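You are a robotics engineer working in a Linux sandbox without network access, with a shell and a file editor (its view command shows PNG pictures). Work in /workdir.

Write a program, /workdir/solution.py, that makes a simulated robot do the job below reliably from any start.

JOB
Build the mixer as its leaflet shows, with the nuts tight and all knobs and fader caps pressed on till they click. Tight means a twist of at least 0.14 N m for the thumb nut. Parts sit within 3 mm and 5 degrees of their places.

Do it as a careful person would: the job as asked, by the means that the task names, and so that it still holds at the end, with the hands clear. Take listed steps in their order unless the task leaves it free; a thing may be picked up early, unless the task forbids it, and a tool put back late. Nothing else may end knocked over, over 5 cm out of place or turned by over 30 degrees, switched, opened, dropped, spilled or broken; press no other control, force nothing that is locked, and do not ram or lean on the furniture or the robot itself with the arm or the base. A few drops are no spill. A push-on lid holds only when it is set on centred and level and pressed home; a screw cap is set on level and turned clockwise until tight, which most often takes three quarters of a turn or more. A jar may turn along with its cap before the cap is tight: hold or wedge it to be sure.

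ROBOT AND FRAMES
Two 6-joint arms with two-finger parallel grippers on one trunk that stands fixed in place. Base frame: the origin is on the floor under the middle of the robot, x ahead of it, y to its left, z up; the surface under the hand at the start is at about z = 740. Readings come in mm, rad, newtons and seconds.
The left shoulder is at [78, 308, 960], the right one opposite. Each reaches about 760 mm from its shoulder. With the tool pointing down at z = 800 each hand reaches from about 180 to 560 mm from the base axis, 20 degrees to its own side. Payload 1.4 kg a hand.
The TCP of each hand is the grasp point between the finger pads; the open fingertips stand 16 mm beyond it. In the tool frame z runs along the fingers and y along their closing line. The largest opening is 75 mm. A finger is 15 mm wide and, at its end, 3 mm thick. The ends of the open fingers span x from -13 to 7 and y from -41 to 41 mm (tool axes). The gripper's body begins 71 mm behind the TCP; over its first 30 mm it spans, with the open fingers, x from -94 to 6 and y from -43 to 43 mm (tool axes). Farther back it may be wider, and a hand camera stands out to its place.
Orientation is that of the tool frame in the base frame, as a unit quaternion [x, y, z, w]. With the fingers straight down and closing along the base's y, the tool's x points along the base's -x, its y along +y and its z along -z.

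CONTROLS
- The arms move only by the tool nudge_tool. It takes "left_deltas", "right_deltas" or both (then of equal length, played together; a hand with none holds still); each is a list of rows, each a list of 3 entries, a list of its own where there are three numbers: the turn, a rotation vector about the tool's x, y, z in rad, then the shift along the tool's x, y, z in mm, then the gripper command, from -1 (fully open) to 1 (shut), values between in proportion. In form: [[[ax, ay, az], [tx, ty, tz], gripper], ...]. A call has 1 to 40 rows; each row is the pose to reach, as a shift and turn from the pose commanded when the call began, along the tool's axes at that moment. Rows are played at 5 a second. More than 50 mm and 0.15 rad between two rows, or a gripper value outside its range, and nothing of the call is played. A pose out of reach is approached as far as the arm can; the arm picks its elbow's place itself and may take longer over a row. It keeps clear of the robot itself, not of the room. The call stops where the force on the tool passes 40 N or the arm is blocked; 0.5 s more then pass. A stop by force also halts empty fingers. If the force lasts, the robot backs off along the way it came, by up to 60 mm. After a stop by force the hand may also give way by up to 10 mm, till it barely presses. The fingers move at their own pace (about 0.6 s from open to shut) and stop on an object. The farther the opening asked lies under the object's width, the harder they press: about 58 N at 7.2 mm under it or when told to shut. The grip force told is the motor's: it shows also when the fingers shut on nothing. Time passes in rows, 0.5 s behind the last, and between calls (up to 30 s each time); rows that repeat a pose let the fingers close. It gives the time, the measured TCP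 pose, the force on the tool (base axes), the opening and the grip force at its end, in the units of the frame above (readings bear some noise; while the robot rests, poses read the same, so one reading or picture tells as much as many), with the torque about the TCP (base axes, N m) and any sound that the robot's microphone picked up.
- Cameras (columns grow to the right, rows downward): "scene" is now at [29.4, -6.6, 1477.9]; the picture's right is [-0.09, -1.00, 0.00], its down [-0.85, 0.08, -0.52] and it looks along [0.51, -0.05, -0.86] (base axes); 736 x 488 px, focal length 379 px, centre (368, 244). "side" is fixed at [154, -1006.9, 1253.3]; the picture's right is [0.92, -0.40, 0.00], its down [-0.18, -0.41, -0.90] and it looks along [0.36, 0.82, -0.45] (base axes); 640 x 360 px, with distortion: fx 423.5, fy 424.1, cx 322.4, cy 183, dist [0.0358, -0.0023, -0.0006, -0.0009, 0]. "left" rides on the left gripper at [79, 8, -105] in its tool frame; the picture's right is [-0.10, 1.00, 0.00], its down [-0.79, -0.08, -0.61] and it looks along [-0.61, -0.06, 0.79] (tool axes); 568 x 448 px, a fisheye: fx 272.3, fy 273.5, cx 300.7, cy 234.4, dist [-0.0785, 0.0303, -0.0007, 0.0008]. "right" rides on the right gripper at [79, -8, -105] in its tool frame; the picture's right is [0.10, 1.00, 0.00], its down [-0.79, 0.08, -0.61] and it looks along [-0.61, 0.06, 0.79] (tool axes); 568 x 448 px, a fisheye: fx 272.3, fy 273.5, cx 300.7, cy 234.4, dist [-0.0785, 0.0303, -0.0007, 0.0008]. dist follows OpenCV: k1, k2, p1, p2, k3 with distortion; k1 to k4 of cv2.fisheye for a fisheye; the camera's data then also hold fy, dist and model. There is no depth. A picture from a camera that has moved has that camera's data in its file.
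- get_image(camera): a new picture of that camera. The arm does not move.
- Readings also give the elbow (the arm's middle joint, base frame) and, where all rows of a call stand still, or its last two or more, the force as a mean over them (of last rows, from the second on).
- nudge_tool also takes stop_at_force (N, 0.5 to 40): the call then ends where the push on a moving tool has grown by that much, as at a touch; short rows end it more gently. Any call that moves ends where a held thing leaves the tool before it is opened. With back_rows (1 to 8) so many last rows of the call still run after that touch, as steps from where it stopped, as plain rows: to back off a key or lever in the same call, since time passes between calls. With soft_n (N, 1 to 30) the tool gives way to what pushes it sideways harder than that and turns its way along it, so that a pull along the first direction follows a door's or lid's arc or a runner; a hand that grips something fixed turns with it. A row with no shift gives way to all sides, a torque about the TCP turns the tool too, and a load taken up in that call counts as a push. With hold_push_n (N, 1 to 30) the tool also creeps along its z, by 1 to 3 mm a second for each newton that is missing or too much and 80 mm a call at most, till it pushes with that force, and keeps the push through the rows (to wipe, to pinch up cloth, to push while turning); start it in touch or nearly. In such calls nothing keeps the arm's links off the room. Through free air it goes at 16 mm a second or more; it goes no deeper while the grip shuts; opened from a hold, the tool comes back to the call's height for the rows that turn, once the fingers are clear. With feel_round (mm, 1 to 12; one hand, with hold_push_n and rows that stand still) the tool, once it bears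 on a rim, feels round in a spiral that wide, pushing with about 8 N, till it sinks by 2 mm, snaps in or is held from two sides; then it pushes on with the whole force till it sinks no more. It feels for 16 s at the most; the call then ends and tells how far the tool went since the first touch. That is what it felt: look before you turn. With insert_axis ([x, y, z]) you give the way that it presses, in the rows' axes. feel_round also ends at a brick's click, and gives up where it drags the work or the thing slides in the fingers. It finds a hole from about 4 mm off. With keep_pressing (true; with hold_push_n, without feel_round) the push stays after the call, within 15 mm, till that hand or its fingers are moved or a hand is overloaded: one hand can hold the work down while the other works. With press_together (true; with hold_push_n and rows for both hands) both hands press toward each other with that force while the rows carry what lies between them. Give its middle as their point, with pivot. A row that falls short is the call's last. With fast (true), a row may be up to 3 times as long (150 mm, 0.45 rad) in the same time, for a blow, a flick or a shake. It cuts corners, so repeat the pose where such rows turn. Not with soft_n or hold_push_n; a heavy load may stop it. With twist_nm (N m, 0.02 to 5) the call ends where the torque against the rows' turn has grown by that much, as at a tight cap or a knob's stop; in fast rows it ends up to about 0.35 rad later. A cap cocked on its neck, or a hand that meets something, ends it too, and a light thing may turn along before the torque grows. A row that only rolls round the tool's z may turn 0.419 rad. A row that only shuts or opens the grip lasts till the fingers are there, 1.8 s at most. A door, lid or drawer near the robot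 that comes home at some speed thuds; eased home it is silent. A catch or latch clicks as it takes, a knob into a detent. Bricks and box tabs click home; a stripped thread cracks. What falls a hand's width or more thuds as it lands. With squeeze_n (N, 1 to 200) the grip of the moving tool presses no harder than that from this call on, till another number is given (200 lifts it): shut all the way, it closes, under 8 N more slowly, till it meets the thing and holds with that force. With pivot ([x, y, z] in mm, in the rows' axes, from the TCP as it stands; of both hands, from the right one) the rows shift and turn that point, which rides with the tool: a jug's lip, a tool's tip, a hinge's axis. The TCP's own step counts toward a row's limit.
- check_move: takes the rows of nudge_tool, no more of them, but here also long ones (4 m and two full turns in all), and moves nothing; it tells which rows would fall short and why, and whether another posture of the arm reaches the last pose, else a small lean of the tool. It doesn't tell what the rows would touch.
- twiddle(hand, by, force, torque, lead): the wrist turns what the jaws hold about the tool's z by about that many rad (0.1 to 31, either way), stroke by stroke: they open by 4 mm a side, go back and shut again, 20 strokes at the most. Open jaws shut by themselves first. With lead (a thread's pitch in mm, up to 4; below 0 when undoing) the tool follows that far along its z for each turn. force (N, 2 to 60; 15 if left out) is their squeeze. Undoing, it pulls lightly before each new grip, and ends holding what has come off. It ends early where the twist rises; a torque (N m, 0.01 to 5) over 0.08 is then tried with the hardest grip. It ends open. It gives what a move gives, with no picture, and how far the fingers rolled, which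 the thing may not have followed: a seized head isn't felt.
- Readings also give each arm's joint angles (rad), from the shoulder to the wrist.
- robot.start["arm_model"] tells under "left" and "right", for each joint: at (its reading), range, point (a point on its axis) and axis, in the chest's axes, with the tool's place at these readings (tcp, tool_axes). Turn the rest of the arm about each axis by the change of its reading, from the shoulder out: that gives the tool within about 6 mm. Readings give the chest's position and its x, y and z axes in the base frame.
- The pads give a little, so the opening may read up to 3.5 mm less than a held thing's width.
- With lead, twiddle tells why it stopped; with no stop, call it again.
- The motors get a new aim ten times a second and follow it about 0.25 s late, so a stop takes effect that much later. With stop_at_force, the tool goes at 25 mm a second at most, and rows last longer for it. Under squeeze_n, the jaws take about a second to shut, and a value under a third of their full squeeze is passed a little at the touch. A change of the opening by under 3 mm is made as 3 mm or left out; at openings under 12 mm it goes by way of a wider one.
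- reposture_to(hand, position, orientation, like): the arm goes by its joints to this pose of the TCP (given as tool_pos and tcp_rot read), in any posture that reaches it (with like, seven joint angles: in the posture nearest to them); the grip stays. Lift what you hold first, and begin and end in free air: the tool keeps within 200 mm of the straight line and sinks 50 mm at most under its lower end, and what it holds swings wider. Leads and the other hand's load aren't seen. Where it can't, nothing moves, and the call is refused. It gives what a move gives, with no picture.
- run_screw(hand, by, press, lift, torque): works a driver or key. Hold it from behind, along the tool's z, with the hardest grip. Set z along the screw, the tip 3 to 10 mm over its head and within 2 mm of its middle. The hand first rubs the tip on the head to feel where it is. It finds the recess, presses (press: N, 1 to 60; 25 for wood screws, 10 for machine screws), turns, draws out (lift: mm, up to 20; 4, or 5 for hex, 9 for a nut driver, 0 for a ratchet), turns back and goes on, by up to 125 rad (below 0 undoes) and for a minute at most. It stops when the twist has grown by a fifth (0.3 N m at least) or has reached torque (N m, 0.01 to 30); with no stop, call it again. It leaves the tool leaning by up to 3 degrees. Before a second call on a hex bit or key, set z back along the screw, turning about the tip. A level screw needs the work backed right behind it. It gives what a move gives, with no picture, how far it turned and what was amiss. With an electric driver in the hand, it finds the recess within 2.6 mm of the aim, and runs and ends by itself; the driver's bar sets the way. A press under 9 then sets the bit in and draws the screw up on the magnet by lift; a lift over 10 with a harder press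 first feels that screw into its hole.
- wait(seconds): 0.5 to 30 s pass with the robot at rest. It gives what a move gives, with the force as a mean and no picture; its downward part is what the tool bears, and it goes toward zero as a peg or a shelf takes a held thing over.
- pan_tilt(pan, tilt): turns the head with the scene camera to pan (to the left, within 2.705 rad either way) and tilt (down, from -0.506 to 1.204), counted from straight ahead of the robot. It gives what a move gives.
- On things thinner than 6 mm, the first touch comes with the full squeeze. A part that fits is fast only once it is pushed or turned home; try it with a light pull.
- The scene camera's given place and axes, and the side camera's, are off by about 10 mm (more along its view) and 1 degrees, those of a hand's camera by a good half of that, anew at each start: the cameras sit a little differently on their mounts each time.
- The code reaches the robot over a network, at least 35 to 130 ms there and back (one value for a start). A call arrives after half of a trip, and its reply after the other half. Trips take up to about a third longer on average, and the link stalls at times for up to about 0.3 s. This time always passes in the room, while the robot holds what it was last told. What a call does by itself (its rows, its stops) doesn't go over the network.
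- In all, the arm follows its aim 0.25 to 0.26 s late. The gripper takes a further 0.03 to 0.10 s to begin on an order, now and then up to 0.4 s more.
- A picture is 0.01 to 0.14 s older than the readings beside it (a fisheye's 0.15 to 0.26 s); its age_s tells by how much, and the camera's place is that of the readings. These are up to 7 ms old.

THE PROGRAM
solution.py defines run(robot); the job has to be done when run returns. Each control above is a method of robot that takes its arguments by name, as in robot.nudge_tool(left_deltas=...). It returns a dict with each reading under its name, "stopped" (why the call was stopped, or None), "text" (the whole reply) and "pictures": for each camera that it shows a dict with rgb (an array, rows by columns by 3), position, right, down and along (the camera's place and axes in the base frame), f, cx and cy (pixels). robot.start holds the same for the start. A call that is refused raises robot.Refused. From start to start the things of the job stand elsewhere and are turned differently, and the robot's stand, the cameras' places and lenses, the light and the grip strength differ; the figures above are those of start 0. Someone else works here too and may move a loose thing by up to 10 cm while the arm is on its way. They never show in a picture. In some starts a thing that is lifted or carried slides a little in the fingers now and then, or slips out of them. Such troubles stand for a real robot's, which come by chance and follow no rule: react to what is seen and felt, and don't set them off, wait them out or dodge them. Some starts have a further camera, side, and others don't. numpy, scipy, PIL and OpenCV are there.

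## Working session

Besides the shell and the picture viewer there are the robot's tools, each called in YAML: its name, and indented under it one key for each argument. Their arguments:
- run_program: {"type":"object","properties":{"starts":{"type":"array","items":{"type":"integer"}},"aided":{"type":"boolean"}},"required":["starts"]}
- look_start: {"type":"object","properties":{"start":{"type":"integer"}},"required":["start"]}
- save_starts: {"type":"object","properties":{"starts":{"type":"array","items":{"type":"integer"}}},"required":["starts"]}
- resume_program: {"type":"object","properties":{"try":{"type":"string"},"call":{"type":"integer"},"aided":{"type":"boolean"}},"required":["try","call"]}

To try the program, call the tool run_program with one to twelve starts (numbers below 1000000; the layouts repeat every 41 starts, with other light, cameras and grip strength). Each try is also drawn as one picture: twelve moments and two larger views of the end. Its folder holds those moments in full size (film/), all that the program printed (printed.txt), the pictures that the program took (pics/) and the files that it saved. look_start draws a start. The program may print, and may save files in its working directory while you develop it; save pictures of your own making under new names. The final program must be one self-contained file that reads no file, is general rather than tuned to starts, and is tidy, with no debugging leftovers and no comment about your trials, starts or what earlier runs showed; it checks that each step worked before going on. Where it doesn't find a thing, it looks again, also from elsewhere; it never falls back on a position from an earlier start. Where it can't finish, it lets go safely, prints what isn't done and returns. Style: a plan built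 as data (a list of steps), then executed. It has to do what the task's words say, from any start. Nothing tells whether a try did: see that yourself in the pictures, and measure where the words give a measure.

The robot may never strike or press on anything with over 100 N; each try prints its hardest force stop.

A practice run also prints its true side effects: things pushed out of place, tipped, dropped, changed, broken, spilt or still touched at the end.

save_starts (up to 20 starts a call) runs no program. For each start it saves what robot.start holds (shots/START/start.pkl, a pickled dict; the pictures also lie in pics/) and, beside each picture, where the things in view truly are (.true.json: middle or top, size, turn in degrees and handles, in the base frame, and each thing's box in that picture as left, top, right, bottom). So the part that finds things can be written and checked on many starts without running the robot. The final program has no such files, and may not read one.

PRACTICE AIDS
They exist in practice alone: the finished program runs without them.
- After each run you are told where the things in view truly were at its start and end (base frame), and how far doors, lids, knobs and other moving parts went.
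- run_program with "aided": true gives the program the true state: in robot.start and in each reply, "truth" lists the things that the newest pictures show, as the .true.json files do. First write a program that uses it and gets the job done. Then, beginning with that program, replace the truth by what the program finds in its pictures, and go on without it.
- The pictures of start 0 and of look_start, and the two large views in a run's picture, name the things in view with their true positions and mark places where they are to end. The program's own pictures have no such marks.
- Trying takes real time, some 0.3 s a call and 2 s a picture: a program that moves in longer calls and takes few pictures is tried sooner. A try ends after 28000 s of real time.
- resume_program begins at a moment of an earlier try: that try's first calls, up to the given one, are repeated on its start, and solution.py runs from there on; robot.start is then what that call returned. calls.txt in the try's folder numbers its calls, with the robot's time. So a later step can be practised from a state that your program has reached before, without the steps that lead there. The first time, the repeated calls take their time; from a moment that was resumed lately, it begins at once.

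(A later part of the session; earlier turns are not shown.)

```bash
cd /workdir; cat src/g_planning.py src/c_models.py
```

```text
# ---------------------------------------------------------------- choosing grips, places and ways

TILTS = np.arange(0, 53, 4) * DEG
STEEPEST_FIT = 33 * DEG  # a hand that leans more cannot see whether a part is over its pin
FACING = -90 * DEG  # the mixer's yaw when its faders are nearest to the robot
CASE_HALF, PLATE_HALF = (137, 91), (125, 90)
CASE_BERTH, PLATE_BERTH = 31.0, 20.0  # a part that stands nearer to one of them cannot be taken
OVER_PARTS, OVER_CASE = 45.0, 104.0  # heights at which the faceplate is carried
WIDTHS = {"nut": (19,), "red": (17,), "blue": (17,), "yellow": (17,), "black": (28,), "cap": (24, 13)}
FINGER_HEIGHTS = {"nut": 2.8, "cap": 3.5}  # of the fingertips over a part's foot; knobs are held higher


def turned(angles):
    return np.array([pose(about_z(angle)) for angle in angles])


def pinch(tilt, height=0.0):
    """The tool pose that leans towards +x with its fingertips over the origin, their lowest corner at height."""
    ahead = 6 * max(0, np.tan(tilt - 20 * DEG))
    return hand_pose((ahead, 0, height + 6 * abs(np.sin(tilt))), 0, tilt) @ shift(-1.2, 0, -16)


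def hand_points(opening):
    """Points on the outside of the fingers, the gripper's body and its camera, in the tool's frame."""
    zs, *columns = np.array(FINGER)[::-1].T
    points = []
    for z, s in itertools.product((16, 10, 3, -5, -14, -24, -35, -48, -60), SIGNS):
        x0, x1, _, thickness = (np.interp(z, zs, column) for column in columns)
        margin = 0.14 * max(0, -14 - z)
        xs = np.linspace(x0 - margin, x1 + margin, 3 if z > -20 else 5)
        points += [(x, s * (opening / 2 + y), z) for x in xs for y in (0, thickness + margin)]
    points += itertools.product(np.linspace(-97, 9, 7), np.linspace(-46, 46, 7), [-68])
    points += itertools.product((-97, -62, -27, 9), (-46, -15, 15, 46), [-150])
    points += [(x, y, z) for x, z in ((66, -115), (80, -104), (93, -94), (112, -119)) for y in (-24, 0, 24)]
    return np.array(points + [(x, 0, -100) for x in (25, 40, 55)], float)


def clearance(poses, opening, relief):
    """How high the hand stays over a relief, for one tool pose or many."""
    points = hand_points(opening) @ np.swapaxes(poses[..., :3, :3], -1, -2) + poses[..., None, :3, 3]
    return (points[..., 2] - TABLE - relief[cells(points)]).min(-1)


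def awkwardness(arm, poses, lift):
    """A cost, in degrees of tilt, for tool poses that are to be left or reached from `lift` mm above."""
    margin = np.minimum(ease(poses, arm.side), ease(shift(z=lift) @ poses, arm.side))
    roll = backward(poses, arm.side)[..., 5]
    return np.where(margin > 0, 8 * (1 - np.cos(roll - arm.rig.favourite_roll)) + 40 * np.maximum(0.1 - margin, 0), np.inf)


class Grips:
    """Every way in which an arm can hold a small part at T, by tilt, yaw and width, with its cost."""

    def __init__(self, arm, kind, T, relief, lift):
        self.arm, self.widths = arm, WIDTHS[kind]
        yaws = np.arange(0, 360, 90 if kind == "cap" else 15) * DEG + (90 * DEG if kind == "cap" else 0)
        holds = turned(yaws) @ np.array([pinch(tilt, FINGER_HEIGHTS.get(kind, 5.0)) for tilt in TILTS])[:, None]
        self.holds = holds.reshape(len(TILTS), -1, len(self.widths), 4, 4)[:, :, ::-1]
        self.costs = awkwardness(arm, T @ self.holds, lift)
        for k, width in enumerate(self.widths):
            costs = self.costs[..., k]
            usable = np.isfinite(costs)
            costs[usable] += np.where(clearance(T @ self.holds[:, :, k][usable], width + 12, relief) > 0.5, 0, np.inf)

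    def best(self, tilt, k):
        return self.holds[tilt, self.costs[tilt, :, k].argmin(), k]

    def room(self):
        """For each grip on a round part, how far (rad) the hand can turn clockwise from it."""
        usable = np.isfinite(self.costs)
        steps = np.logical_and.accumulate([np.roll(usable, k, 1) for k in range(usable.shape[1])]).sum(0)
        return np.maximum(steps - 1, 0) * 2 * np.pi / usable.shape[1]


class Transfer:
    """The cheapest way to take a part with one set of grips and leave it with another."""

    def __init__(self, start, end):
        costs = start.costs.min(1) + end.costs.min(1) + TILTS[:, None] / DEG
        tilt, k = np.unravel_index(costs.argmin(), costs.shape)
        self.arm, self.cost, self.width = start.arm, costs[tilt, k], start.widths[k]
        self.take, self.leave = start.best(tilt, k), end.best(tilt, k)


def rim(half, step=14):
    """Points on and within the outline of a rectangle."""
    xs, ys = (np.linspace(-h, h, int(2 * h / step) + 2) for h in half)
    return np.array([(x, y, 0, 1) for x in xs for y in ys if abs(x) == xs[-1] or abs(y) == ys[-1] or x in xs[::4] and y in ys[::4]])


def under(poses, half, image):
    """An image's values under a rectangle, for each of its poses."""
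    return image[cells(rim(half) @ np.swapaxes(poses, -1, -2))]


def outside(poses, half, points):
    """How far points lie outside a rectangle, for each of its poses."""
    local = (np.reshape(points, (-1, 2)) - poses[..., None, :2, 3]) @ poses[..., :2, :2]
    return (abs(local) - half).max(-1)


def glide(start, end, turn):
    """Poses along a straight way on which a thing turns evenly by an angle."""
    way = end[:3, 3] - start[:3, 3]
    parts = np.linspace(0, 1, int(max(norm(way) / 12, abs(turn) / (4 * DEG))) + 2)
    return np.array([pose(about_z(part * turn) @ start[:3, :3], start[:3, 3] + part * way) for part in parts])


def turns_between(start, end):
    short = wrap(yaw_of(end) - yaw_of(start))
    return short, short - np.copysign(2 * np.pi, short)


class Planner:
    """Works out moves on the bench's map."""

    def __init__(self, bench):
        self.bench, self.arms = bench, bench.rig.arms

    def transfer(self, part, goal, lift=25):
        """The best way for either arm to carry a part straight to a goal."""
        relief = self.bench.obstacles([part])
        return min((Transfer(Grips(arm, part.kind, part.pose, relief, 8), Grips(arm, part.kind, goal, relief, lift))
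                    for arm in self.arms), key=lambda transfer: transfer.cost)

    def seat_grips(self, arm, seat, relief):
        """The grips with which an arm can put a part on its seat and, if it is a nut, begin to turn it."""
        grips = Grips(arm, seat.kind, self.bench.place("case") @ seat.home, relief, 30)
        if seat.kind == "nut":
            grips.costs = np.where(grips.room() > 0.7, grips.costs - 5 * np.minimum(grips.room(), 2), np.inf)
        # Looking in over a corner, the camera sees too little of the faceplate past the fingers.
        grips.costs += 60 * np.maximum(np.cross(UP, grips.holds[..., :3, 1]) @ seat.home[:3, 3] / 135 - 0.5, 0)
        grips.costs[TILTS > STEEPEST_FIT] = np.inf
        return grips

    def fitting(self, seat):
        """The loose part that is easiest to put on a seat, and its transfer."""
        ends = [self.seat_grips(arm, seat, self.bench.obstacles()) for arm in self.arms]
        options = [(part, Transfer(Grips(end.arm, part.kind, part.pose, self.bench.obstacles([part]), 8), end))
                   for part in self.bench.parts if part.kind == seat.kind for end in ends]
        if not options:
            raise Trouble(f"no {seat.kind} part is to be seen")
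        return min(options, key=lambda option: option[1].cost)

    def stroke(self, seat):
        """The arm, the hold and the angle of the clockwise stroke that runs a nut down soonest."""
        home, relief, options = self.bench.place("case") @ seat.home, self.bench.obstacles(), []
        relief[norm(GRID - home[:2, 3], axis=-1) < 16] = PLATE_TOP
        for arm in self.arms:
            grips = Grips(arm, "nut", home, relief, 30)
            for tilt, holds, room in zip(TILTS, grips.holds, grips.room()):
                options.append((min(room.max(), 4) - 2 * tilt, arm, holds[room.argmax(), 0], room.max()))
        _, arm, hold, angle = max(options, key=lambda option: option[0] + 9 * (option[3] > 0.5))
        if angle < 0.5:
            raise Trouble("there is no room to turn the nut")
        return arm, hold, angle

    def poke(self, top):
        """The arm and the pose of shut fingers that press most squarely on a place on the mixer."""
        holds = turned(np.arange(0, 360, 15) * DEG) @ np.array([pinch(tilt) for tilt in TILTS])[:, None]
        costs = np.array([awkwardness(arm, self.bench.place("case") @ top @ holds, 30) + TILTS[:, None] / DEG for arm in self.arms])
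        arm, tilt, yaw = np.unravel_index(costs.argmin(), costs.shape)
        return self.arms[arm], holds[tilt, yaw]

    def rake(self, part):
        """The arm and the tool poses with which shut fingers, laid on their side, bear on a far part and slide it closer."""
        corners, relief = np.vstack([solid.corners for solid in PART_MODELS[part.kind]]), self.bench.obstacles([part])
        wide = cv2.dilate(relief, disc(14))
        choices = (6, 2, -2, -6), (0, 12, -12, 24, -24), (50, 54, 58, 62), (98, -98), self.arms
        for beyond, aside, tilt, roll, arm in itertools.product(*choices):
            out = part.place - ARM_BASE[:2] * [1, arm.side]
            start = on_table(*part.place, np.arctan2(out[1], out[0]) + aside * DEG)
            far_edge = apply(inv(start) @ part.pose, corners)[:, 0].max()
            hold = hand_pose((far_edge + beyond, 0, corners[:, 2].max()), 0, tilt * DEG) @ pose(about_z(roll * DEG), (0, 0, -16))
            way = np.array([start @ shift(-back) for back in range(0, 50, 8)])
            if ease(way @ hold, arm.side).min() > 0 and clearance(way @ hold, 0, relief).min() > 2 and not wide[cells(way[:, :3, 3])].any():
                return arm, way @ hold
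        raise Trouble(f"the {part.kind} part is out of reach")

    def spot_for(self, arm):
        """A free place on the table where a hand can stand the part that it holds."""
        held, relief = arm.pose @ arm.load.pose, self.bench.obstacles()
        for spot in self.spots(Part(arm.load.kind, held)):
            places = spot @ turned(np.arange(0, 360, 15) * DEG)
            poses = places @ inv(arm.load.pose)
            costs = awkwardness(arm, poses, 25) + np.where(clearance(shift(z=4) @ poses, arm.opening + 14, relief) > 0, 0, np.inf)
            if np.isfinite(costs.min()):
                return places[costs.argmin()]
        raise Trouble(f"there is no room to put the {arm.load.kind} part down")

    def low_way(self, arm, goal):
        """The way on which a hand takes its part to a goal no higher than it must, so that a slip does little harm."""
        way, relief = np.array(arm.way_to(goal, 0, 18)[:-1]), self.bench.obstacles()
        feet = (way @ arm.load.pose)[:, :3, 3]
        below = np.maximum(cv2.dilate(relief, disc(22))[cells(feet)], 18)
        lifts = 8 - np.minimum(feet[:, 2] - TABLE - below, clearance(way, arm.opening, cv2.dilate(relief, disc(6))))
        heights = np.minimum(way[:, 2, 3] - TABLE + np.maximum(lifts, 0), CRUISE)
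        heights = np.lib.stride_tricks.sliding_window_view(np.pad(heights, 1), 3).max(1)
        return [arm.raised(T, height) for T, height in zip(way, heights)] + [goal]

    def spots(self, part, keep_clear=lambda places: True):
        """Places on the table where a part can stand well away from all else, handiest first."""
        taken = (self.bench.obstacles([part]) > 0) | ~self.bench.table & ~self.bench.low
        room, inland = (cv2.distanceTransform(mask.astype(np.uint8), cv2.DIST_L2, 5)[::6, ::6] * CELL
                        for mask in (~taken, self.bench.table))
        places = GRID[::6, ::6]
        reach = np.min([norm(places - ARM_BASE[:2] * [1, arm.side], axis=-1) for arm in self.arms], 0)
        costs = 0.5 * np.maximum(reach, 440) + 0.1 * norm(places - part.place, axis=-1) + 0.15 * inland - 2 * np.minimum(room, 42)
        costs += 0.5 * np.maximum(BODY_FRONT + 150 - places[..., 0], 0)
        good = (room > 27) & (inland > 24) & (reach > 220)
        places, costs = places[good], costs[good]
        costs = np.where(keep_clear(places), costs, np.inf)
        return [on_table(*places[k], FACING) for k in np.argsort(costs) if np.isfinite(costs[k])]

    def in_the_way(self, path, half, margin):
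        near = outside(path, half, [part.place for part in self.bench.parts]).reshape(len(path), -1).min(0) < margin
        return [part for part, hit in zip(self.bench.parts, near) if hit]

    def passable(self, path, half, relief, height=0.0):
        """Whether a thing can follow a path; the first bit of it may be as tight as its place is."""
        far = norm((path - path[0])[:, :2] @ [*half, 0, 1], axis=1) > 25
        return (under(path[far], np.add(half, 6), relief) <= height).all()

    def case_way(self):
        """The path on which the case gets to the handiest free place; None if it stands well enough."""
        bench, relief = self.bench, self.bench.obstacles(["case", "parts"])
        now, places = bench.place("case"), [part.place for part in bench.parts]
        goals = np.array([on_table(x, y, FACING) for x in range(410, 620, 10) for y in range(-90, 91, 10)])
        goals = goals[(under(goals, np.add(CASE_HALF, 12), relief) == 0).all(-1) & under(goals, CASE_HALF, bench.table).all(-1)]
        if len(goals) == 0:
            raise Trouble("there is no room for the case")

        def distance(T):
            return np.maximum(T[..., 0, 3], 425) + 0.6 * abs(T[..., 1, 3])

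        def overhangs(T):
            return ~under(T, np.subtract(CASE_HALF, 25), bench.table).all(-1)

        slack = 60 if bench.carded else 40
        if distance(now) < distance(goals).min() + slack and abs(wrap(yaw_of(now) - FACING)) < 12 * DEG and not overhangs(now):
            return None
        for goal in goals[np.argsort(distance(goals) + 5 * (outside(goals, CASE_HALF, places) < CASE_BERTH).sum(-1))][:40]:
            turns = turns_between(now, goal)
            paths = [glide(now, goal, turns[0])] if abs(turns[0]) < 60 * DEG else []
            if not (paths and self.passable(paths[0], CASE_HALF, relief)):
                paths = []
                pivots = [goal[:3, 3] + (dx, dy, 0) for dx in (0, 25, 50, 75) for dy in (0, -30, 30, -60, 60)] + [now[:3, 3]]
                for pivot, turn in itertools.product(pivots, turns):
                    if abs(turn) < 200 * DEG and pivot[0] < 525 and abs(pivot[1]) < 100:
                        first, second = (pose(T[:3, :3], pivot) for T in (now, goal))
                        paths.append(np.vstack([glide(now, first, 0), glide(first, second, turn), glide(second, goal, 0)]))
            paths = [path for path in paths if self.passable(path, CASE_HALF, relief)]
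            if paths:
                return min(paths, key=lambda path: len(path) + 6 * len(self.in_the_way(path, CASE_HALF, CASE_BERTH)) + 2 * overhangs(path).sum())
        raise Trouble("there is no way for the case")

    def case_grips(self, path):
        """For each arm its tool poses along as much of the path as the two can drag the case in one go."""
        relief, beyond, closed = self.bench.obstacles(["parts"]), self.bench.obstacles(["parts", "case"]), self.bench.closed
        points = [(x, -15, PLATE_FOOT + 18) for x in (-HANDLE_X, HANDLE_X)] if closed else [(x, y, PLATE_FOOT + 2.7) for x, y in STUDS]
        tracks = (path @ np.c_[points, np.ones(len(points))].T)[:, :3].transpose(2, 0, 1)
        options = []
        for arm in self.arms:
            yaws = [wrap(yaw_of(path[0]) - FACING, np.pi)] if closed else np.array([0, -15, -30]) * arm.side * DEG
            holds = (turned(yaws) @ np.array([pinch(tilt) for tilt in TILTS])[:, None]).reshape(-1, 4, 4)
            options.append([])
            for track in tracks:
                poses = np.array([shift(*point) for point in track]) @ holds[:, None]
                usable = np.isfinite(awkwardness(arm, poses[:, 0], 25)) & (closed | (clearance(poses[:, 0], 22, relief) > 0))
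                usable = usable[:, None] & (ease(poses, arm.side) > 0) & (clearance(poses, 22, beyond) > 0)
                usable = np.logical_and.accumulate(usable, 1).sum(1)
                best = (usable * holds[:, 2, 2] ** 2).argmax()
                options[-1].append(poses[best, :usable[best]])
        pairs = []
        for left, right in itertools.permutations(range(len(points)), 2):
            span = tracks[left] - tracks[right]
            apart = np.logical_and.accumulate((span[:, 1] > 110) & (norm(span, axis=1) > 200)).sum()
            count = min(apart, len(options[0][left]), len(options[1][right]))
            pairs.append((count, norm(tracks[left, 0] - tracks[right, 0]) - max(tracks[left, 0, 0], tracks[right, 0, 0]), left, right))
        count, _, left, right = max(pairs)
        if count < min(3, len(path)):
            raise Trouble("the case is out of reach")
        return dict(zip(self.arms, (options[0][left][:count], options[1][right][:count])))

    def card_grip(self, main, start, end):
        """The arm and the hold with which a card gets from one place to another."""
        holds = np.array([shift(y=0 if main else -17) @ pose(about_z(90 * DEG)) @ pinch(tilt, 21.5) for tilt in TILTS[4:]])
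        costs = np.array([awkwardness(arm, start @ holds, 65) + awkwardness(arm, end @ holds, 65) + TILTS[4:] / DEG
                          for arm in self.arms])
        if not np.isfinite(costs).any():
            raise Trouble("the card is out of reach")
        arm, hold = np.unravel_index(costs.argmin(), costs.shape)
        return self.arms[arm], holds[hold]

    def plate_leg(self, arm):
        """The plate's next move: the hold, the path over the table and the height at which it is followed."""
        bench = self.bench
        now, seat = bench.place("plate"), bench.place("case") @ shift(z=PLATE_FOOT)
        ends = list(itertools.product((-HANDLE_X, HANDLE_X), SIGNS))
        lifts = np.array([shift(x, 32 * s) @ pose(about_z(-s * 90 * DEG)) @ pinch(tilt, 5)
                          for x, s in ends for tilt in TILTS[:11]])
        drags = np.array([shift(x, 22 * s, HANDLE_Z) @ pose(rotation([0, lean * DEG, 0]) @ about_z(-s * 90 * DEG))
                          @ hand_pose((0, 0, 0), 0, tilt) @ shift(0, 0, -5)
                          for x, s in ends for lean in range(-50, 51, 10) for tilt in TILTS[::2].tolist() + [TILTS[-1]]])
        relief, around_it = bench.obstacles(["plate", "parts"]), bench.obstacles(["plate"])
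        lifts_now, drags_now = (awkwardness(arm, now @ holds, lift) + np.arccos(-holds[:, 2, 2]) / DEG / 2
                                + np.where(clearance(now @ holds, 28, around_it) > 0, 0, np.inf)
                                for holds, lift in ((lifts, 45), (drags, 5)))
        onto_case = np.where(lifts[:, 0, 3] * arm.side < 0, awkwardness(arm, seat @ lifts, 45), np.inf)
        direct = lifts_now + onto_case
        for hold, turn in itertools.product(lifts[np.argsort(direct)[:np.isfinite(direct).sum()]], turns_between(now, seat)):
            path = glide(now, bench.place("case"), turn)
            if (ease(shift(z=45) @ path @ hold, arm.side) > 0).all() and self.passable(path, PLATE_HALF, relief, OVER_CASE):
                return hold, path, OVER_CASE
        goals = np.array([on_table(x, y * arm.side, yaw * DEG)
                          for x in range(360, 700, 30) for y in range(210, 540, 30) for yaw in range(0, 360, 15)])
        goals = goals[(under(goals, np.add(PLATE_HALF, 18), relief) == 0).all(-1) & under(goals, PLATE_HALF, bench.table).all(-1)]
        clutter = 60 * (outside(goals, PLATE_HALF, [part.place for part in bench.parts]) < 28).sum(-1)
        holding = awkwardness(arm, goals[:, None] @ lifts, 70) + np.arccos(-lifts[:, 2, 2]) / DEG / 2
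        by_hold = onto_case
        for _ in range(4):
            by_goal = (holding + by_hold).min(1) + clutter + 100
            by_hold = np.minimum(by_hold, (holding + by_goal[:, None]).min(0))
        by_goal += norm(goals[:, :2, 3] - now[:2, 3], axis=1) / 10
        drags, drags_now = drags[np.isfinite(drags_now)], drags_now[np.isfinite(drags_now)]
        costs = np.hstack([holding + lifts_now, awkwardness(arm, goals[:, None] @ drags, 5) + drags_now + 60]) + by_goal[:, None]
        legs, holds = [], np.vstack([lifts, drags])
        for goal, hold in zip(*np.unravel_index(np.argsort(costs, axis=None)[:3000], costs.shape)):
            if not np.isfinite(costs[goal, hold]) or legs and costs[goal, hold] > min(legs)[0]:
                break
            height = OVER_PARTS if hold < len(lifts) else 0.0
            for turn in turns_between(now, goals[goal]):
                path = glide(now, goals[goal], turn)
                if (ease(shift(z=height) @ path @ holds[hold], arm.side) > 0).all() and self.passable(path, PLATE_HALF, relief):
                    swept = 0 if height else 60 * len(self.in_the_way(path, PLATE_HALF, PLATE_BERTH)) + abs(turn) / DEG / 3
                    legs.append((costs[goal, hold] + swept, len(legs), holds[hold], path, height))
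        if not legs:
            raise Trouble("there is no way to bring the faceplate within reach")
        return min(legs)[2:]


# ---------------------------------------------------------------- the kit and the fingers
# The mixer's frame has x towards the MAIN side, y towards the GAIN row and z up from its foot.

COLUMNS = (-69, -23, 23, 69)  # CH1, CH2, CH3, MAIN
GAIN_ROW, TONE_ROW, MAIN_ROW, FADER_ROW = 52, 14, -36, -38
STUDS = [(x, y) for x in (-111, 111) for y in (-76, 76)]
RACK_SLOTS = (-66, -22, 22, 66)
RACK_FLOOR, CASE_FLOOR, PLATE_FOOT, PLATE_TOP, STUD_TOP, SHAFT_TOP, LEVER_TOP = 6.0, 8.0, 50.0, 52.0, 60.5, 68.0, 63.0
HANDLE_X, HANDLE_Z = 111.0, 31.0
SIGNS = (-1, 1)
CREAM = (225, 215, 190)
GROUND = [box((-900, 900), (-900, 900), (-20, 0), (112, 130, 145), tracked=False)]
PLATE_GROUND = [box((-900, 900), (-900, 900), (-20, 0), CREAM, tracked=False)]


def card_model(main, x=0.0, z=0.0):
    board = ((200, 75, 65), (125, 38, 25)) if main else ((70, 125, 75), (40, 58, 25))
    solids = [box(around(x, 1.26), (-72, 72), (z, z + 35.7), *board)]
    solids += [box(around(x, 2.4), (s * 72, s * 80), (z, z + 37.7), (62, 60, 60), (38, 35, 35)) for s in SIGNS]
    for y in (GAIN_ROW, MAIN_ROW if main else TONE_ROW):
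        solids += [box(around(x, 5.85), around(y, 6.9), (z + 26.6, z + 39.5), (55, 90, 95), (40, 58, 52)),
                   cylinder(x, y, 2.5, (z + 39.5, z + 60), (170, 165, 160), (125, 115, 105), sides=10)]
    if not main:
        solids += [box(around(x, 4.7), around(FADER_ROW, 31.9), (z + 28.6, z + 39.7), ANY),
                   box(around(x, 1.2), around(FADER_ROW, 4), (z + 39.7, z + 55), ANY)]
    return solids


def rack_model():
    solids = [box((-88.2, 88.2), (-83.1, 83.1), (0, RACK_FLOOR), (155, 115, 75))]
    for a, b in zip((-89.5, *RACK_SLOTS), (*RACK_SLOTS, 89.5)):
        solids += [box((a + 1.6, b - 1.6), around(s * 64, 4.9), (RACK_FLOOR, 26), (190, 140, 90), (110, 70, 35))
                   for s in SIGNS]
    return solids


def case_model():
    wall, red = ((80, 80, 82), (48, 48, 50)), (175, 50, 40)
    solids = [box((-122, 122), (-86, 86), (2, CASE_FLOOR), (35, 105, 55))]
    for s in SIGNS:
        solids += [box((-126.7, 126.7), (s * 85.9, s * 89.5), (2, PLATE_FOOT), *wall),
                   box((s * 122, s * 126.7), (-86, 86), (2, PLATE_FOOT), *wall),
                   box((s * 126.7, s * 137.1), (-90.7, 90.7), (2, 48.4), (125, 85, 60))]
        for x in COLUMNS:
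            main = x == COLUMNS[-1]
            solids.append(box(around(x + s * 4.7, 1.75), (-29.6, 29.6), (CASE_FLOOR, 12.8), red if main else (40, 40, 40)))
            solids += [box(around(x + s * 6.2, 1.6), around(end * 78.9, 7.2), (CASE_FLOOR, 42.3), red if main else (200, 195, 175))
                       for end in SIGNS]
    for x, y in STUDS:
        solids += [cylinder(x, y, 5.5, (CASE_FLOOR, PLATE_FOOT), (170, 170, 170), ANY, sides=6, tracked=False),
                   cylinder(x, y, 1.9, (PLATE_FOOT, STUD_TOP), ANY, sides=8)]
    return solids


def plate_model(z=0.0, hole=(85, 100, 110)):
    face = (z + 2, z + 2.02)
    solids = [box((-125, 125), (-90, 90), (z, face[0]), CREAM, CREAM)]
    for x in COLUMNS:
        main = x == COLUMNS[-1]
        solids += [cylinder(x, y, 4.35, face, hole, flat=True) for y in (GAIN_ROW, MAIN_ROW if main else TONE_ROW)]
        if not main:
            solids.append(box(around(x, 2.7), around(FADER_ROW, 28), face, hole, flat=True))
    solids += [cylinder(x, y, 3.4, face, hole, flat=True) for x, y in STUDS]
    for k, lamp in enumerate([(170, 60, 50), (200, 160, 60)] + [(75, 130, 70)] * 4):
        solids += [box(around(x, 3.1), around(23.1 - 5.83 * k, 1.6), face, lamp, flat=True) for x in (64, 74)]
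    for x in (-HANDLE_X, HANDLE_X):
        solids += [cylinder(x, y, 5, (face[0], z + 30), ANY, sides=6, tracked=False) for y in (-32, 32)]
        solids.append(box(around(x, 4), (-36, 36), around(z + HANDLE_Z, 4), ANY, tracked=False))
    return solids


def round_model(profile, colour, vivid=True):
    """A turned part from its (radius, height) steps."""
    return [cylinder(0, 0, *zip(a, b), colour, colour, sides=20, vivid=vivid) for a, b in zip(profile, profile[1:])]


KNOB = ((8.5, 0), (8.5, 15.6), (7.1, 18))
PART_MODELS = {
    "nut": [cylinder(0, 0, 6.5, (0, 4.4), ANY), cylinder(0, 0, 9.6, (4.4, 13), ANY, sides=20),
            cylinder(0, 0, 3.1, (13, 13.02), ANY, flat=True)],
    "red": round_model(KNOB, (140, 30, 28)),
    "blue": round_model(KNOB, (35, 65, 140)),
    "yellow": round_model(KNOB, (160, 125, 20)),
    "black": round_model(((14, 0), (14, 15.6), (12.6, 18)), (30, 30, 32), vivid=False),
    "cap": [box((-6.6, 6.6), (-11.9, 11.9), (0, 12.4), (215, 205, 195), (85, 85, 85)),
            box((-6.4, 6.4), (-0.6, 0.6), (12.4, 12.42), (60, 55, 50), flat=True)],
}


class Seat:
    """The place of a nut, knob or cap on the mixer, and the pin (stud, shaft or lever) that takes it."""

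    def __init__(self, kind, x, y):
        self.kind, self.home = kind, shift(x, y, PLATE_TOP if kind == "nut" else PLATE_TOP + 2)
        self.top = shift(x, y, {"nut": STUD_TOP, "cap": LEVER_TOP}.get(kind, SHAFT_TOP))
        self.fast = False


def closed_model():
    """What shows of the mixer once the faceplate is on."""
    solids = [box((-126.7, 126.7), (-89.5, 89.5), (2, PLATE_FOOT), (48, 48, 50), (48, 48, 50), tracked=False)]
    solids += [box((s * 126.7, s * 137.1), (-90.7, 90.7), (2, 48.4), (125, 85, 60)) for s in SIGNS]
    solids += [cylinder(x, y, 1.9, (PLATE_TOP, STUD_TOP), ANY, sides=8) for x, y in STUDS]
    for x in COLUMNS:
        main = x == COLUMNS[-1]
        solids += [cylinder(x, y, 2.5, (PLATE_TOP, SHAFT_TOP), (170, 165, 160), (125, 115, 105), sides=10)
                   for y in (GAIN_ROW, MAIN_ROW if main else TONE_ROW)]
        if not main:
            solids.append(box(around(x, 1.2), around(FADER_ROW, 4), (PLATE_TOP, LEVER_TOP), ANY))
    return solids + plate_model(PLATE_FOOT, (70, 65, 55))


# A finger's sections from tip to root, in the tool's frame: z, x from, x to, y from, y to.
FINGER = ((16, -4.7, 7.2, 0, 2.6), (-8.9, -24.8, 6.5, 0.3, 7.4), (-48, -65.8, 7.2, 4.2, 22.9), (-70, -80, 7, 4, 24))


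def finger_model(opening):
    solids = []
    for s in SIGNS:
        rings = [[(x, s * (opening / 2 + y), z) for x, y in ((x0, y0), (x1, y0), (x1, y1), (0.3 * x0 + 0.7 * x1, y1))]
                 for z, x0, x1, y0, y1 in FINGER]
        solids += [Solid(rings[k + 1], rings[k], (30, 30, 32), (30, 30, 32), tracked=k < 2) for k in range(3)]
    return solids
```

```bash
cd /workdir; cat src/d_rig.py src/e_views.py
```

```text
# ---------------------------------------------------------------- the robot

LOOSE = (0.2, 0.2, 0.2, 50, 50, 50)
FULL_OPENING = 75.0
CRUISE = 130.0  # the height over the table at which the TCP clears everything of the kit
TRIM_LIMIT = np.array([0.1, 0.1, 0.1, 15, 15, 15])
BACKDROP = ([box((-5e3, 5e3), (-5e3, 5e3), (900, 910), (120, 125, 130), (120, 125, 130), tracked=False)], np.eye(4))


class Calibration:
    """A Kalman filter for the errors of both arms' readings and the places of the large things."""

    ARM_SPREAD = np.array([0.03, 0.03, 0.04, 0.06, 0.04, 0.05, 0.002, 0.006, 0.012, 0.012, 0.004, 0.008])
    NOISE = np.diag([0.004, 0.004, 0.003, 1.2, 1.2, 1.0]) ** 2
    THINGS = ("case", "rack", "plate")

    def __init__(self):
        self.state = np.zeros(2 * len(self.ARM_SPREAD) + 3 * len(self.THINGS))
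        self.covariance = np.diag(np.r_[self.ARM_SPREAD, self.ARM_SPREAD, np.ones(3 * len(self.THINGS))] ** 2)
        for side in SIGNS:  # the fingertips are only some millimetres from where they are read
            self.update(self.effects(hand_pose((420, 200 * side, 850), 0, 0), side)[3:], np.zeros(3), 25 * np.eye(3))

    def update(self, H, surprise, noise):
        S = H @ self.covariance @ H.T + noise
        if surprise @ np.linalg.solve(S, surprise) > 60:
            return False
        gain = self.covariance @ H.T @ inv(S)
        self.state += gain @ surprise
        self.covariance -= gain @ S @ gain.T
        return True

    def slot(self, thing):
        first = 2 * len(self.ARM_SPREAD) + 3 * self.THINGS.index(thing)
        return slice(first, first + 3)

    def place(self, thing):
        return on_table(*self.state[self.slot(thing)])

    def put(self, thing, T, spread=30.0):
        slot = self.slot(thing)
        self.state[slot] = *T[:2, 3], yaw_of(T)
        self.covariance[slot], self.covariance[:, slot] = 0, 0
        self.covariance[slot, slot] = np.diag([spread, spread, spread / 200]) ** 2

    def loosen(self, thing, spread):
        slot = self.slot(thing)
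        self.covariance[slot, slot] += np.diag([spread, spread, spread / 150]) ** 2

    def effects(self, reading, side):
        """How joint offsets, sag under the arm's weight and a leaning base would move the tool."""
        q = backward(reading, side)
        J = forward(q, side)[1]
        lever = -(J[5] + np.cross(J[:3].T, reading[:3, :3] @ [-35, 0, -100])[:, 2]) / 100
        lever[1:3] += np.array([5.8 * np.sin(q[1]), 0]) + 1.8 * np.sin(q[1] + q[2] - FOREARM_BEND)
        arm = reading[:3, 3] - ARM_BASE * [1, side, 1]
        H, first = np.zeros((6, len(self.state))), len(self.ARM_SPREAD) * (side < 0)
        H[:, first:first + len(self.ARM_SPREAD)] = np.c_[J, (J * lever)[:, 1:5],
                                                         np.vstack([np.eye(3), np.cross(np.eye(3), arm).T])[:, :2]]
        return H

    def true_pose(self, reading, side):
        return moved(reading, self.effects(reading, side) @ self.state)

    def reading_for(self, T, side):
        reading = T
        for _ in range(4):
            reading = moved(T, -self.effects(reading, side) @ self.state)
        return reading

    def learn(self, thing, reading, side, thing_in_tool, height=0.0):
        """Takes in one sighting; says whether it agreed with what is known."""
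        place, slot = self.place(thing) @ shift(z=height), self.slot(thing)
        seen = place @ inv(thing_in_tool)
        surprise = gap_between(self.true_pose(reading, side), seen)
        H = self.effects(reading, side)
        H[3:5, slot][:, :2] = -np.eye(2)
        H[:, slot.stop - 1] = -np.r_[UP, np.cross(UP, seen[:3, 3] - place[:3, 3])]
        return self.update(H, surprise, self.NOISE)


class Load:
    """What a hand holds: its model, its pose in the tool's frame and the range of its width in the fingers."""

    def __init__(self, kind, solids, hold, least, most):
        self.kind, self.solids, self.pose, self.least, self.most = kind, solids, inv(hold), least, most
        self.origin = None  # of a card: its slot in the rack


class Arm:
    """One arm with its gripper and camera. Its goals are true poses; `aim` is what it was last told."""

    def __init__(self, rig, name, side):
        self.rig, self.name, self.side = rig, name, side
        self.read(rig.robot.start)
        self.aim, self.width = self.reading, self.opening
        self.trim, self.table_tint, self.load = np.zeros(6), None, None
        self.tool_in_camera = inv(Picture(rig.robot.start["pictures"][name]).pose) @ self.reading

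    def read(self, reply):
        turn, place = reply[self.name + "_tcp_rot"], reply[self.name + "_tool_pos"]
        self.reading = pose(Rotation.from_quat(turn).as_matrix(), place)
        self.opening = reply[self.name + "_opening"]
        self.force = np.array(reply[self.name + "_wrist_force"])
        self.torque = np.array(reply[self.name + "_torque"])

    @property
    def pose(self):
        return self.rig.calibration.true_pose(self.reading, self.side)

    @property
    def camera(self):
        return self.pose @ inv(self.tool_in_camera)

    def aim_for(self, goal):
        return moved(self.rig.calibration.reading_for(goal, self.side), self.trim)

    def move(self, *goals, **options):
        return self.rig.move({self: goals}, **options)

    def settle(self, goal, within=0.8, turn=0.5 * DEG, tries=5, known=False):
        """Goes to a goal and takes out what friction and sag leave over. known: it was told to go there."""
        for k in range(tries):
            if k or not known:
                self.move(goal)
            miss = gap_between(self.pose, goal)
            if norm(miss[3:]) < within and norm(miss[:3]) < turn:
                break
            if k < tries - 1:
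                self.trim = np.clip(self.trim + 0.8 * miss, -TRIM_LIMIT, TRIM_LIMIT)

    def drop_to(self, goal):
        """Comes down to a goal from above, again and again until friction leaves the hand right there."""
        for _ in range(5):
            self.move(shift(z=8) @ goal, goal, step=4.1)
            miss = gap_between(self.pose, goal)
            self.trim = np.clip(self.trim + 0.8 * miss, -TRIM_LIMIT, TRIM_LIMIT)
            if norm(miss[3:5]) < 0.6 and abs(miss[5]) < 1.5:
                break

    def within_reach(self, T):
        """The pose T, drawn back towards the shoulder if the arm cannot take it with ease."""
        inward = ARM_BASE[:2] * [1, self.side] - T[:2, 3]
        for back in range(0, 160, 2):
            nearer = shift(*(inward * back / norm(inward))) @ T
            if ease(nearer, self.side) > 0:
                return nearer
        raise Trouble(f"the {self.name} arm does not reach")

    def raised(self, T, height=CRUISE):
        return self.within_reach(shift(z=max(0, TABLE + height - T[2, 3])) @ T)

    def way_to(self, goal, height=CRUISE, step=35):
        """Up, across by even turns of the joints, and down."""
        start = self.pose if self.pose[2, 3] > TABLE + height else self.raised(self.pose, height)
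        end = self.raised(goal, height)
        a, b = backward(start, self.side), backward(end, self.side)
        count = int(max(norm(gap_between(start, end)[3:]) / step, abs(b - a).max() / 0.12)) + 1
        return [forward(a + (b - a) * k / count, self.side)[0] for k in range(count + 1)] + [goal]

    def follow(self, way, width=None, **options):
        if self.move(*way, width=width, **options)["stopped"]:
            raise Trouble(f"the {self.name} arm was stopped on its way")

    def travel(self, goal, width=None):
        self.follow(self.way_to(goal), width)

    def lower(self, goal):
        """Goes the last bit of the way gently, and gives up if the hand meets something."""
        self.move(goal, step=6, stop_at_force=20)
        if norm(gap_between(self.pose, goal)[3:]) > 4.5:
            self.move(goal, step=3, stop_at_force=12)
            if norm(gap_between(self.pose, goal)[3:]) > 4.5:
                raise Trouble(f"the {self.name} hand met something")
        self.settle(goal, 1.2, 1 * DEG, 2, known=True)

    def relax(self):
        """Takes the push off whatever the hand touches; the arm springs back by about 0.3 mm a newton."""
        for _ in range(3):
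            self.move(shift(z=0.5 + 0.3 * max(self.force[2], 0)) @ self.pose, step=4, rest=2)
            if self.force[2] < 6:
                break

    def rise(self, height=CRUISE):
        clear = self.within_reach(backed(self.pose, 24))
        self.move(clear, self.raised(clear, height), step=20)

    def grip(self, width, squeeze=200):
        return self.rig.play({self: [self.aim] * (7 if squeeze < 200 else 3)}, width, squeeze_n=squeeze)

    def picture(self):
        return self.rig.picture(self.name)

    def fingers(self):
        return finger_model(self.opening), self.tool_in_camera

    def carried(self):
        return [(self.load.solids, self.tool_in_camera @ self.load.pose)] if self.load else []

    def find_fingers(self, picture):
        """Learns from the fingers' outline how the camera really sits on the gripper."""
        fit = locate(picture, finger_model(self.opening), self.tool_in_camera, (0.008, 0.008, 0.008, 5, 5, 5),
                     [BACKDROP], slide=35, roll=0, zoom=0.12)
        if fit.quality > 0.7:
            self.tool_in_camera = fit.pose


class Rig:
    """The robot's controls, with both arms' readings kept up to date."""

    def __init__(self, robot):
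        self.robot, self.calibration, self.clicks = robot, Calibration(), 0
        self.favourite_roll = 0.0
        self.left, self.right = self.arms = Arm(self, "left", 1), Arm(self, "right", -1)

    def other(self, arm):
        return self.left if arm is self.right else self.right

    def call(self, control, **arguments):
        reply = getattr(self.robot, control)(**arguments)
        for arm in self.arms:
            arm.read(reply)
        self.clicks += any(sound in str(reply.get("heard")) for sound in ("snap", "click"))
        return reply

    def check_loads(self, reply):
        for arm in self.arms:
            if arm.load and (arm.opening < arm.load.least or "left the tool" in (reply["stopped"] or "")):
                lost, arm.load = arm.load, None
                raise Trouble(f"the {lost.kind} slipped out of the {arm.name} hand")

    def picture(self, camera):
        return Picture(self.robot.get_image(camera=camera)["pictures"][camera])

    def move(self, routes, width=None, step=40.0, turn=0.14, rest=1, **options):
        """Takes each arm through its goals on straight lines, together; the grip changes on the way."""
        aims = {arm: [arm.aim] + [arm.aim_for(goal) for goal in goals] for arm, goals in routes.items()}
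        paths = {arm: [] for arm in routes}
        for leg in range(min(map(len, routes.values()))):
            gaps = {arm: gap_between(*aims[arm][leg:leg + 2]) for arm in routes}
            count = int(max(max(norm(gap[:3]) / turn, norm(gap[3:]) / step) for gap in gaps.values())) + 1
            for arm, gap in gaps.items():
                paths[arm] += [moved(aims[arm][leg], gap * (k + 1) / count) for k in range(count)]
        return self.play({arm: path + [aims[arm][-1]] * rest for arm, path in paths.items()}, width, **options)

    def drag(self, routes):
        """Follows routes against friction, a stretch at a time; says whether the hands were stopped.

        A hand that sinks under its route is raised, or it would dig in. At the end the hands make up what they trail.
        """
        lags = {arm: np.zeros(3) for arm in routes}
        for last in range(0, min(map(len, routes.values())) + 3, 4):
            stretches = {arm: np.array(goals[max(last - 3, 0):last + 1]) for arm, goals in routes.items()}
            if self.move({arm: shift(z=lags[arm][2]) @ goals for arm, goals in stretches.items()}, step=14, rest=2)["stopped"]:
                return True
            for arm, goals in stretches.items():
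                lags[arm] = np.clip(gap_between(arm.pose, goals[-1])[3:] + lags[arm] * UP, (-35, -35, 0), (35, 35, 22))
        ends = {arm: [shift(*lags[arm]) @ goals[-1]] for arm, goals in routes.items()}
        return max(norm(lag[:2]) for lag in lags.values()) > 5 and bool(self.move(ends, step=10, rest=3)["stopped"])

    def play(self, paths, width=None, **options):
        for first in range(0, max(map(len, paths.values())), 40):
            rows = {}
            for arm, path in paths.items():
                widths = np.broadcast_to(arm.width if width is None else width, len(path))[first:first + 40]
                steps, arm.width = [untwist(inv(arm.aim) @ aim) for aim in path[first:first + 40]], widths[-1]
                grips = np.clip(1 - 2 * widths / FULL_OPENING, -1, 1).tolist()
                rows[arm.name + "_deltas"] = [[s[:3].tolist(), s[3:].tolist(), grip] for s, grip in zip(steps, grips)]
            reply = self.call("nudge_tool", **rows, **options)
            if "out of reach" in reply["text"]:
                reply["stopped"] = reply["stopped"] or "out of reach"
            for arm, path in paths.items():
                arm.aim = arm.reading if reply["stopped"] else path[first:first + 40][-1]
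            self.check_loads(reply)
            if reply["stopped"]:
                break
        return reply


# ---------------------------------------------------------------- what a hand camera sees on the table

CELL, GRID_CORNER = 2.5, np.array([100.0, -800.0])
GRID = GRID_CORNER + CELL * np.moveaxis(np.indices((350, 620)), 0, -1)
# Colours as they differ from the table's: the range of hue (degrees) and of strength, in log ratios.
TINTS = {"blue": (105, 165, 0.2, 9), "red": (-28, 10, 0.45, 9), "yellow": (-96, -54, 0.38, 9), "wood": (-62, -38, 0.4, 9),
         "green": (-165, -115, 0.35, 9), "pale": (-85, -25, 0.1, 0.4), "table": (-181, 181, -1, 0.075)}


def disc(radius):
    return cv2.getStructuringElement(cv2.MORPH_ELLIPSE, (2 * int(radius / CELL) + 1,) * 2)


def cells(points):
    index = np.round((points[..., :2] - GRID_CORNER) / CELL).astype(int)
    return tuple(np.moveaxis(np.clip(index, 0, np.array(GRID.shape[:2]) - 1), -1, 0))


class Part:
    """A nut, knob or cap that stands loose on the table."""

    def __init__(self, kind, T, weight=1.0):
        self.kind, self.pose, self.weight = kind, T, weight

    @property
    def place(self):
        return self.pose[:2, 3]


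class View:
    """A hand camera's picture, placed in the room by the newest calibration."""

    def __init__(self, arm):
        self.arm, self.picture = arm, arm.picture()
        self.reading, self.fingers, self.held = arm.reading, arm.fingers(), arm.carried()
        logs = np.log(cv2.GaussianBlur(self.picture.rgb.astype(np.float32), (0, 0), 0.8) + 10)
        self.light, tint = np.exp(logs.max(-1)), logs[..., ::2] - logs[..., 1:2]
        if arm.table_tint is None:
            tints = self.on_grid(np.dstack([tint, self.light]), 0, GRID[100:240:2, 120:520:2]).reshape(-1, 3)
            counts, *edges = np.histogram2d(*tints[tints[:, 2] > 55, :2].T, 30, [[-0.3, 0.06], [-0.12, 0.24]])
            peak = np.unravel_index(cv2.GaussianBlur(counts, (0, 0), 1).argmax(), counts.shape)
            arm.table_tint = np.array([edge[k:k + 2].mean() for edge, k in zip(edges, peak)])
        self.tint = tint - arm.table_tint
        hue, strength = np.arctan2(self.tint[..., 1], self.tint[..., 0]) / DEG, norm(self.tint, axis=-1)
        self.masks = {name: (a < hue) & (hue < b) & (c < strength) & (strength < d) for name, (a, b, c, d) in TINTS.items()}
        self.masks["table"] &= self.light > 42
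        self.masks["pale"] &= self.light > 100

    @property
    def tool(self):
        return self.arm.rig.calibration.true_pose(self.reading, self.arm.side)

    @property
    def camera(self):
        return self.tool @ inv(self.arm.tool_in_camera)

    def pixels_of(self, points):
        return self.picture.project(apply(inv(self.camera), points))

    def on_grid(self, image, height, grid=GRID):
        """An image of the picture's size, laid onto the level plane at a height over the table."""
        pixels = self.pixels_of(np.dstack([grid, np.full(grid.shape[:2], TABLE + height)]))
        pixels = np.where(self.picture.shows(pixels)[..., None], pixels, -9).astype(np.float32)
        return cv2.remap(image.astype(np.float32), pixels[..., 0], pixels[..., 1], cv2.INTER_LINEAR)

    def covered(self, scene=()):
        """The pixels that show the fingers, something of the scene, or nothing of use."""
        pixels = np.moveaxis(np.indices(self.light.shape)[::-1, 1::3, 1::3], 0, -1)
        bodies = [self.fingers, *self.held] + [(solids, inv(self.camera) @ T) for solids, T in scene]
        hit = cast(bodies, self.picture.rays(pixels.reshape(-1, 2)))[1].reshape(pixels.shape[:2]) >= 0
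        hit = (hit | ~self.picture.shows(pixels)).astype(np.uint8)
        return cv2.dilate(cv2.resize(hit, self.light.shape[::-1], interpolation=cv2.INTER_NEAREST), np.ones((3, 3))) > 0

    def best_rectangle(self, tint, half, height):
        """The score and pose of the rectangle on the table that a colour fills best."""
        inside, table = (self.on_grid(self.masks[name], height, GRID[::2, ::2]) for name in (tint, "table"))
        offsets = (np.moveaxis(np.indices((75, 75)), 0, -1) - 37) * 2 * CELL
        trials = []
        for yaw in np.arange(0, 180, 7.5) * DEG:
            beyond = (abs(offsets @ about_z(yaw)[:2, :2]) - half).max(-1)
            core, ring = (beyond < 0) * 1.0, ((beyond > 0) & (beyond < 25)) * 1.0
            scores = sum(cv2.filter2D(image, -1, kernel, borderType=cv2.BORDER_CONSTANT)
                         for image, kernel in ((inside, core - 2 * ring), (table, 0.3 * ring - core))) / core.sum()
            trials.append((scores.max(), on_table(*GRID[::2, ::2].reshape(-1, 2)[scores.argmax()], yaw)))
        return max(trials, key=lambda trial: trial[0])

    def likeness(self, solids, T):
        """How well the picture's reds and greens agree with those of a model at T in the camera's frame."""
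        pixels = np.moveaxis(np.indices(self.light.shape)[::-1, ::2, ::2], 0, -1).reshape(-1, 2)
        pixels = pixels[self.picture.shows(pixels)]
        colour, index, _ = cast([(solids, T), self.fingers, *self.held], self.picture.rays(pixels))
        own = (index >= 0) & (index < len(solids)) & (colour[:, 0] > 0)
        if own.sum() < 50:
            return 0.0
        redness = np.log((colour[own, 0] + 10) / (colour[own, 1] + 10))
        return np.corrcoef(redness, self.tint[pixels[own, 1], pixels[own, 0], 0])[0, 1]

    def fit_part(self, kind, T):
        """Fits a part that stands on the table near T."""
        spread = (1e-3, 1e-3, 0.5 if kind == "cap" else 1e-3, 20, 20, 0.5)
        return Fit(self.picture, PART_MODELS[kind] + GROUND, inv(self.camera) @ T, spread, [self.fingers],
                   reaches=(5, 3, 2, 2), spacing=2.0)

    def find_part(self, kind, T):
        """The pose of a part that stands within a finger's width or two of T, or None."""
        camera, cap = self.camera, kind == "cap"
        solids = PART_MODELS[kind] + (GROUND if T[2, 3] < TABLE + 30 else PLATE_GROUND)

        def grounded(seen):
            ray = seen[:3, 3] + 9 * UP - camera[:3, 3]
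            return pose(about_z(yaw_of(seen)), camera[:3, 3] + ray * (T[2, 3] + 9 - camera[2, 3]) / ray[2] - 9 * UP)

        starts = likely_poses(self.picture, solids, inv(camera) @ T, [self.fingers], 28, 20 * DEG * cap, 0, 4)
        fits = [Fit(self.picture, solids, inv(camera) @ grounded(near), (1e-3, 1e-3, 0.5 if cap else 1e-3, 20, 20, 6),
                    [self.fingers], reaches=(5, 3, 2, 2), spacing=2.0) for near in [T] + [camera @ start for start in starts]]
        fits = [fit for fit in fits if fit.quality > 0.55 and self.is_coloured_like(kind, fit.pose)]
        return grounded(camera @ max(fits, key=lambda fit: fit.merit).pose) if fits else None

    def is_coloured_like(self, kind, T):
        """Whether the picture has a part's colour where that part would be at T in the camera's frame."""
        points = [(x, y, z) for x in (-5, 0, 5) for y in (-5, 0, 5) for z in (4, 8, 12)]
        pixels = self.picture.project(apply(T, points))
        rows, columns = np.round(pixels[self.picture.shows(pixels)]).astype(int).T[::-1]
        counts = {name: self.masks[name][rows, columns].sum() for name in ("red", "blue", "yellow")}
        own = "yellow" if kind == "nut" else kind
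        return counts[own] > 8 if own in counts else max(counts.values()) < 6

    def has_even_top(self, place):
        """Whether a yellow part has the evenly lit top of a knob, and not the gleam and the hole of a nut."""
        patch = np.array([(x, y, 0) for x in range(-4, 5) for y in range(-4, 5) if x * x + y * y <= 20])
        colours = self.picture.colours(self.pixels_of(place + 18 * UP + patch[::2, None] + patch)) + 10
        light, blueness = colours.sum(-1), np.log(colours[..., 2] / colours[..., 1]).mean(1) - self.arm.table_tint[1]
        return (light.std(1) / light.mean(1) + np.maximum(blueness + 0.35, 0)).min() < 0.065

    def parts(self, scene, table):
        """The loose parts in the picture. scene: the large things; table: the cells of the table's top."""
        camera, free = self.camera, ~self.covered(scene)
        coloured = self.masks["red"] | self.masks["blue"] | self.masks["yellow"]
        plain = ~self.masks["table"] & ~cv2.dilate(coloured.astype(np.uint8), np.ones((5, 5))).astype(bool)
        found = []
        for tint, mask in [(name, self.masks[name]) for name in ("red", "blue", "yellow")] + [("plain", plain)]:
            mask = cv2.morphologyEx((mask & free).astype(np.uint8), cv2.MORPH_OPEN, np.ones((2, 2)))
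            for contour in cv2.findContours(mask, cv2.RETR_CCOMP, cv2.CHAIN_APPROX_SIMPLE)[0]:
                if cv2.contourArea(contour) < 700:
                    cv2.drawContours(mask, [cv2.convexHull(contour) if tint == "yellow" else contour], -1, 1, -1)
            depth = cv2.GaussianBlur(cv2.distanceTransform(mask, cv2.DIST_L2, 5), (0, 0), 1)
            peaks = np.argwhere((depth > 2) & (depth == cv2.dilate(depth, np.ones((9, 9)))))
            for row, column in sorted(peaks, key=lambda peak: -depth[tuple(peak)]):
                ray = camera[:3, :3] @ self.picture.rays((column, row))
                distance = (TABLE + 8 - camera[2, 3]) / min(ray[2], -0.01)
                spot, scale = camera[:3, 3] + distance * ray, distance / self.picture.focal[0]
                radius = (depth[row, column] + 0.8) * scale
                if distance > 620 or not 5 < radius < 20 or not table[cells(spot)]:
                    continue
                angles = np.arange(24) * np.pi / 12
                ring = (column, row) + np.c_[np.cos(angles), np.sin(angles)] * (radius + 10) / scale
                ring = np.round(ring[self.picture.shows(ring)]).astype(int).T[::-1]
                if self.masks["table"][tuple(ring)].sum() >= 9 and all(norm(p.place - spot[:2]) > 14 for p in found):
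                    found += self.name_part(tint, radius, spot, distance)
        return found

    def name_part(self, tint, radius, spot, distance):
        """The part, if any, that fits a round blob of a tint."""
        if tint == "yellow":
            trials = [("yellow" if self.has_even_top(spot - 8 * UP) else "nut", 0)]
        elif tint == "plain":
            trials = [("black", 0)] if radius > 11.7 else [("cap", yaw * DEG) for yaw in range(0, 180, 30)]
        else:
            trials = [(tint, 0)]
        fits = [(kind, self.fit_part(kind, on_table(*spot[:2], yaw))) for kind, yaw in trials]
        kind, fit = max(fits, key=lambda named: named[1].merit)
        T = levelled(self.camera @ fit.pose)
        sure = fit.quality > (0.3 if kind == "nut" else 0.5)
        return [Part(kind, T, (0.5 + fit.quality / 2) * (300 / distance) ** 3)] if sure else []
```

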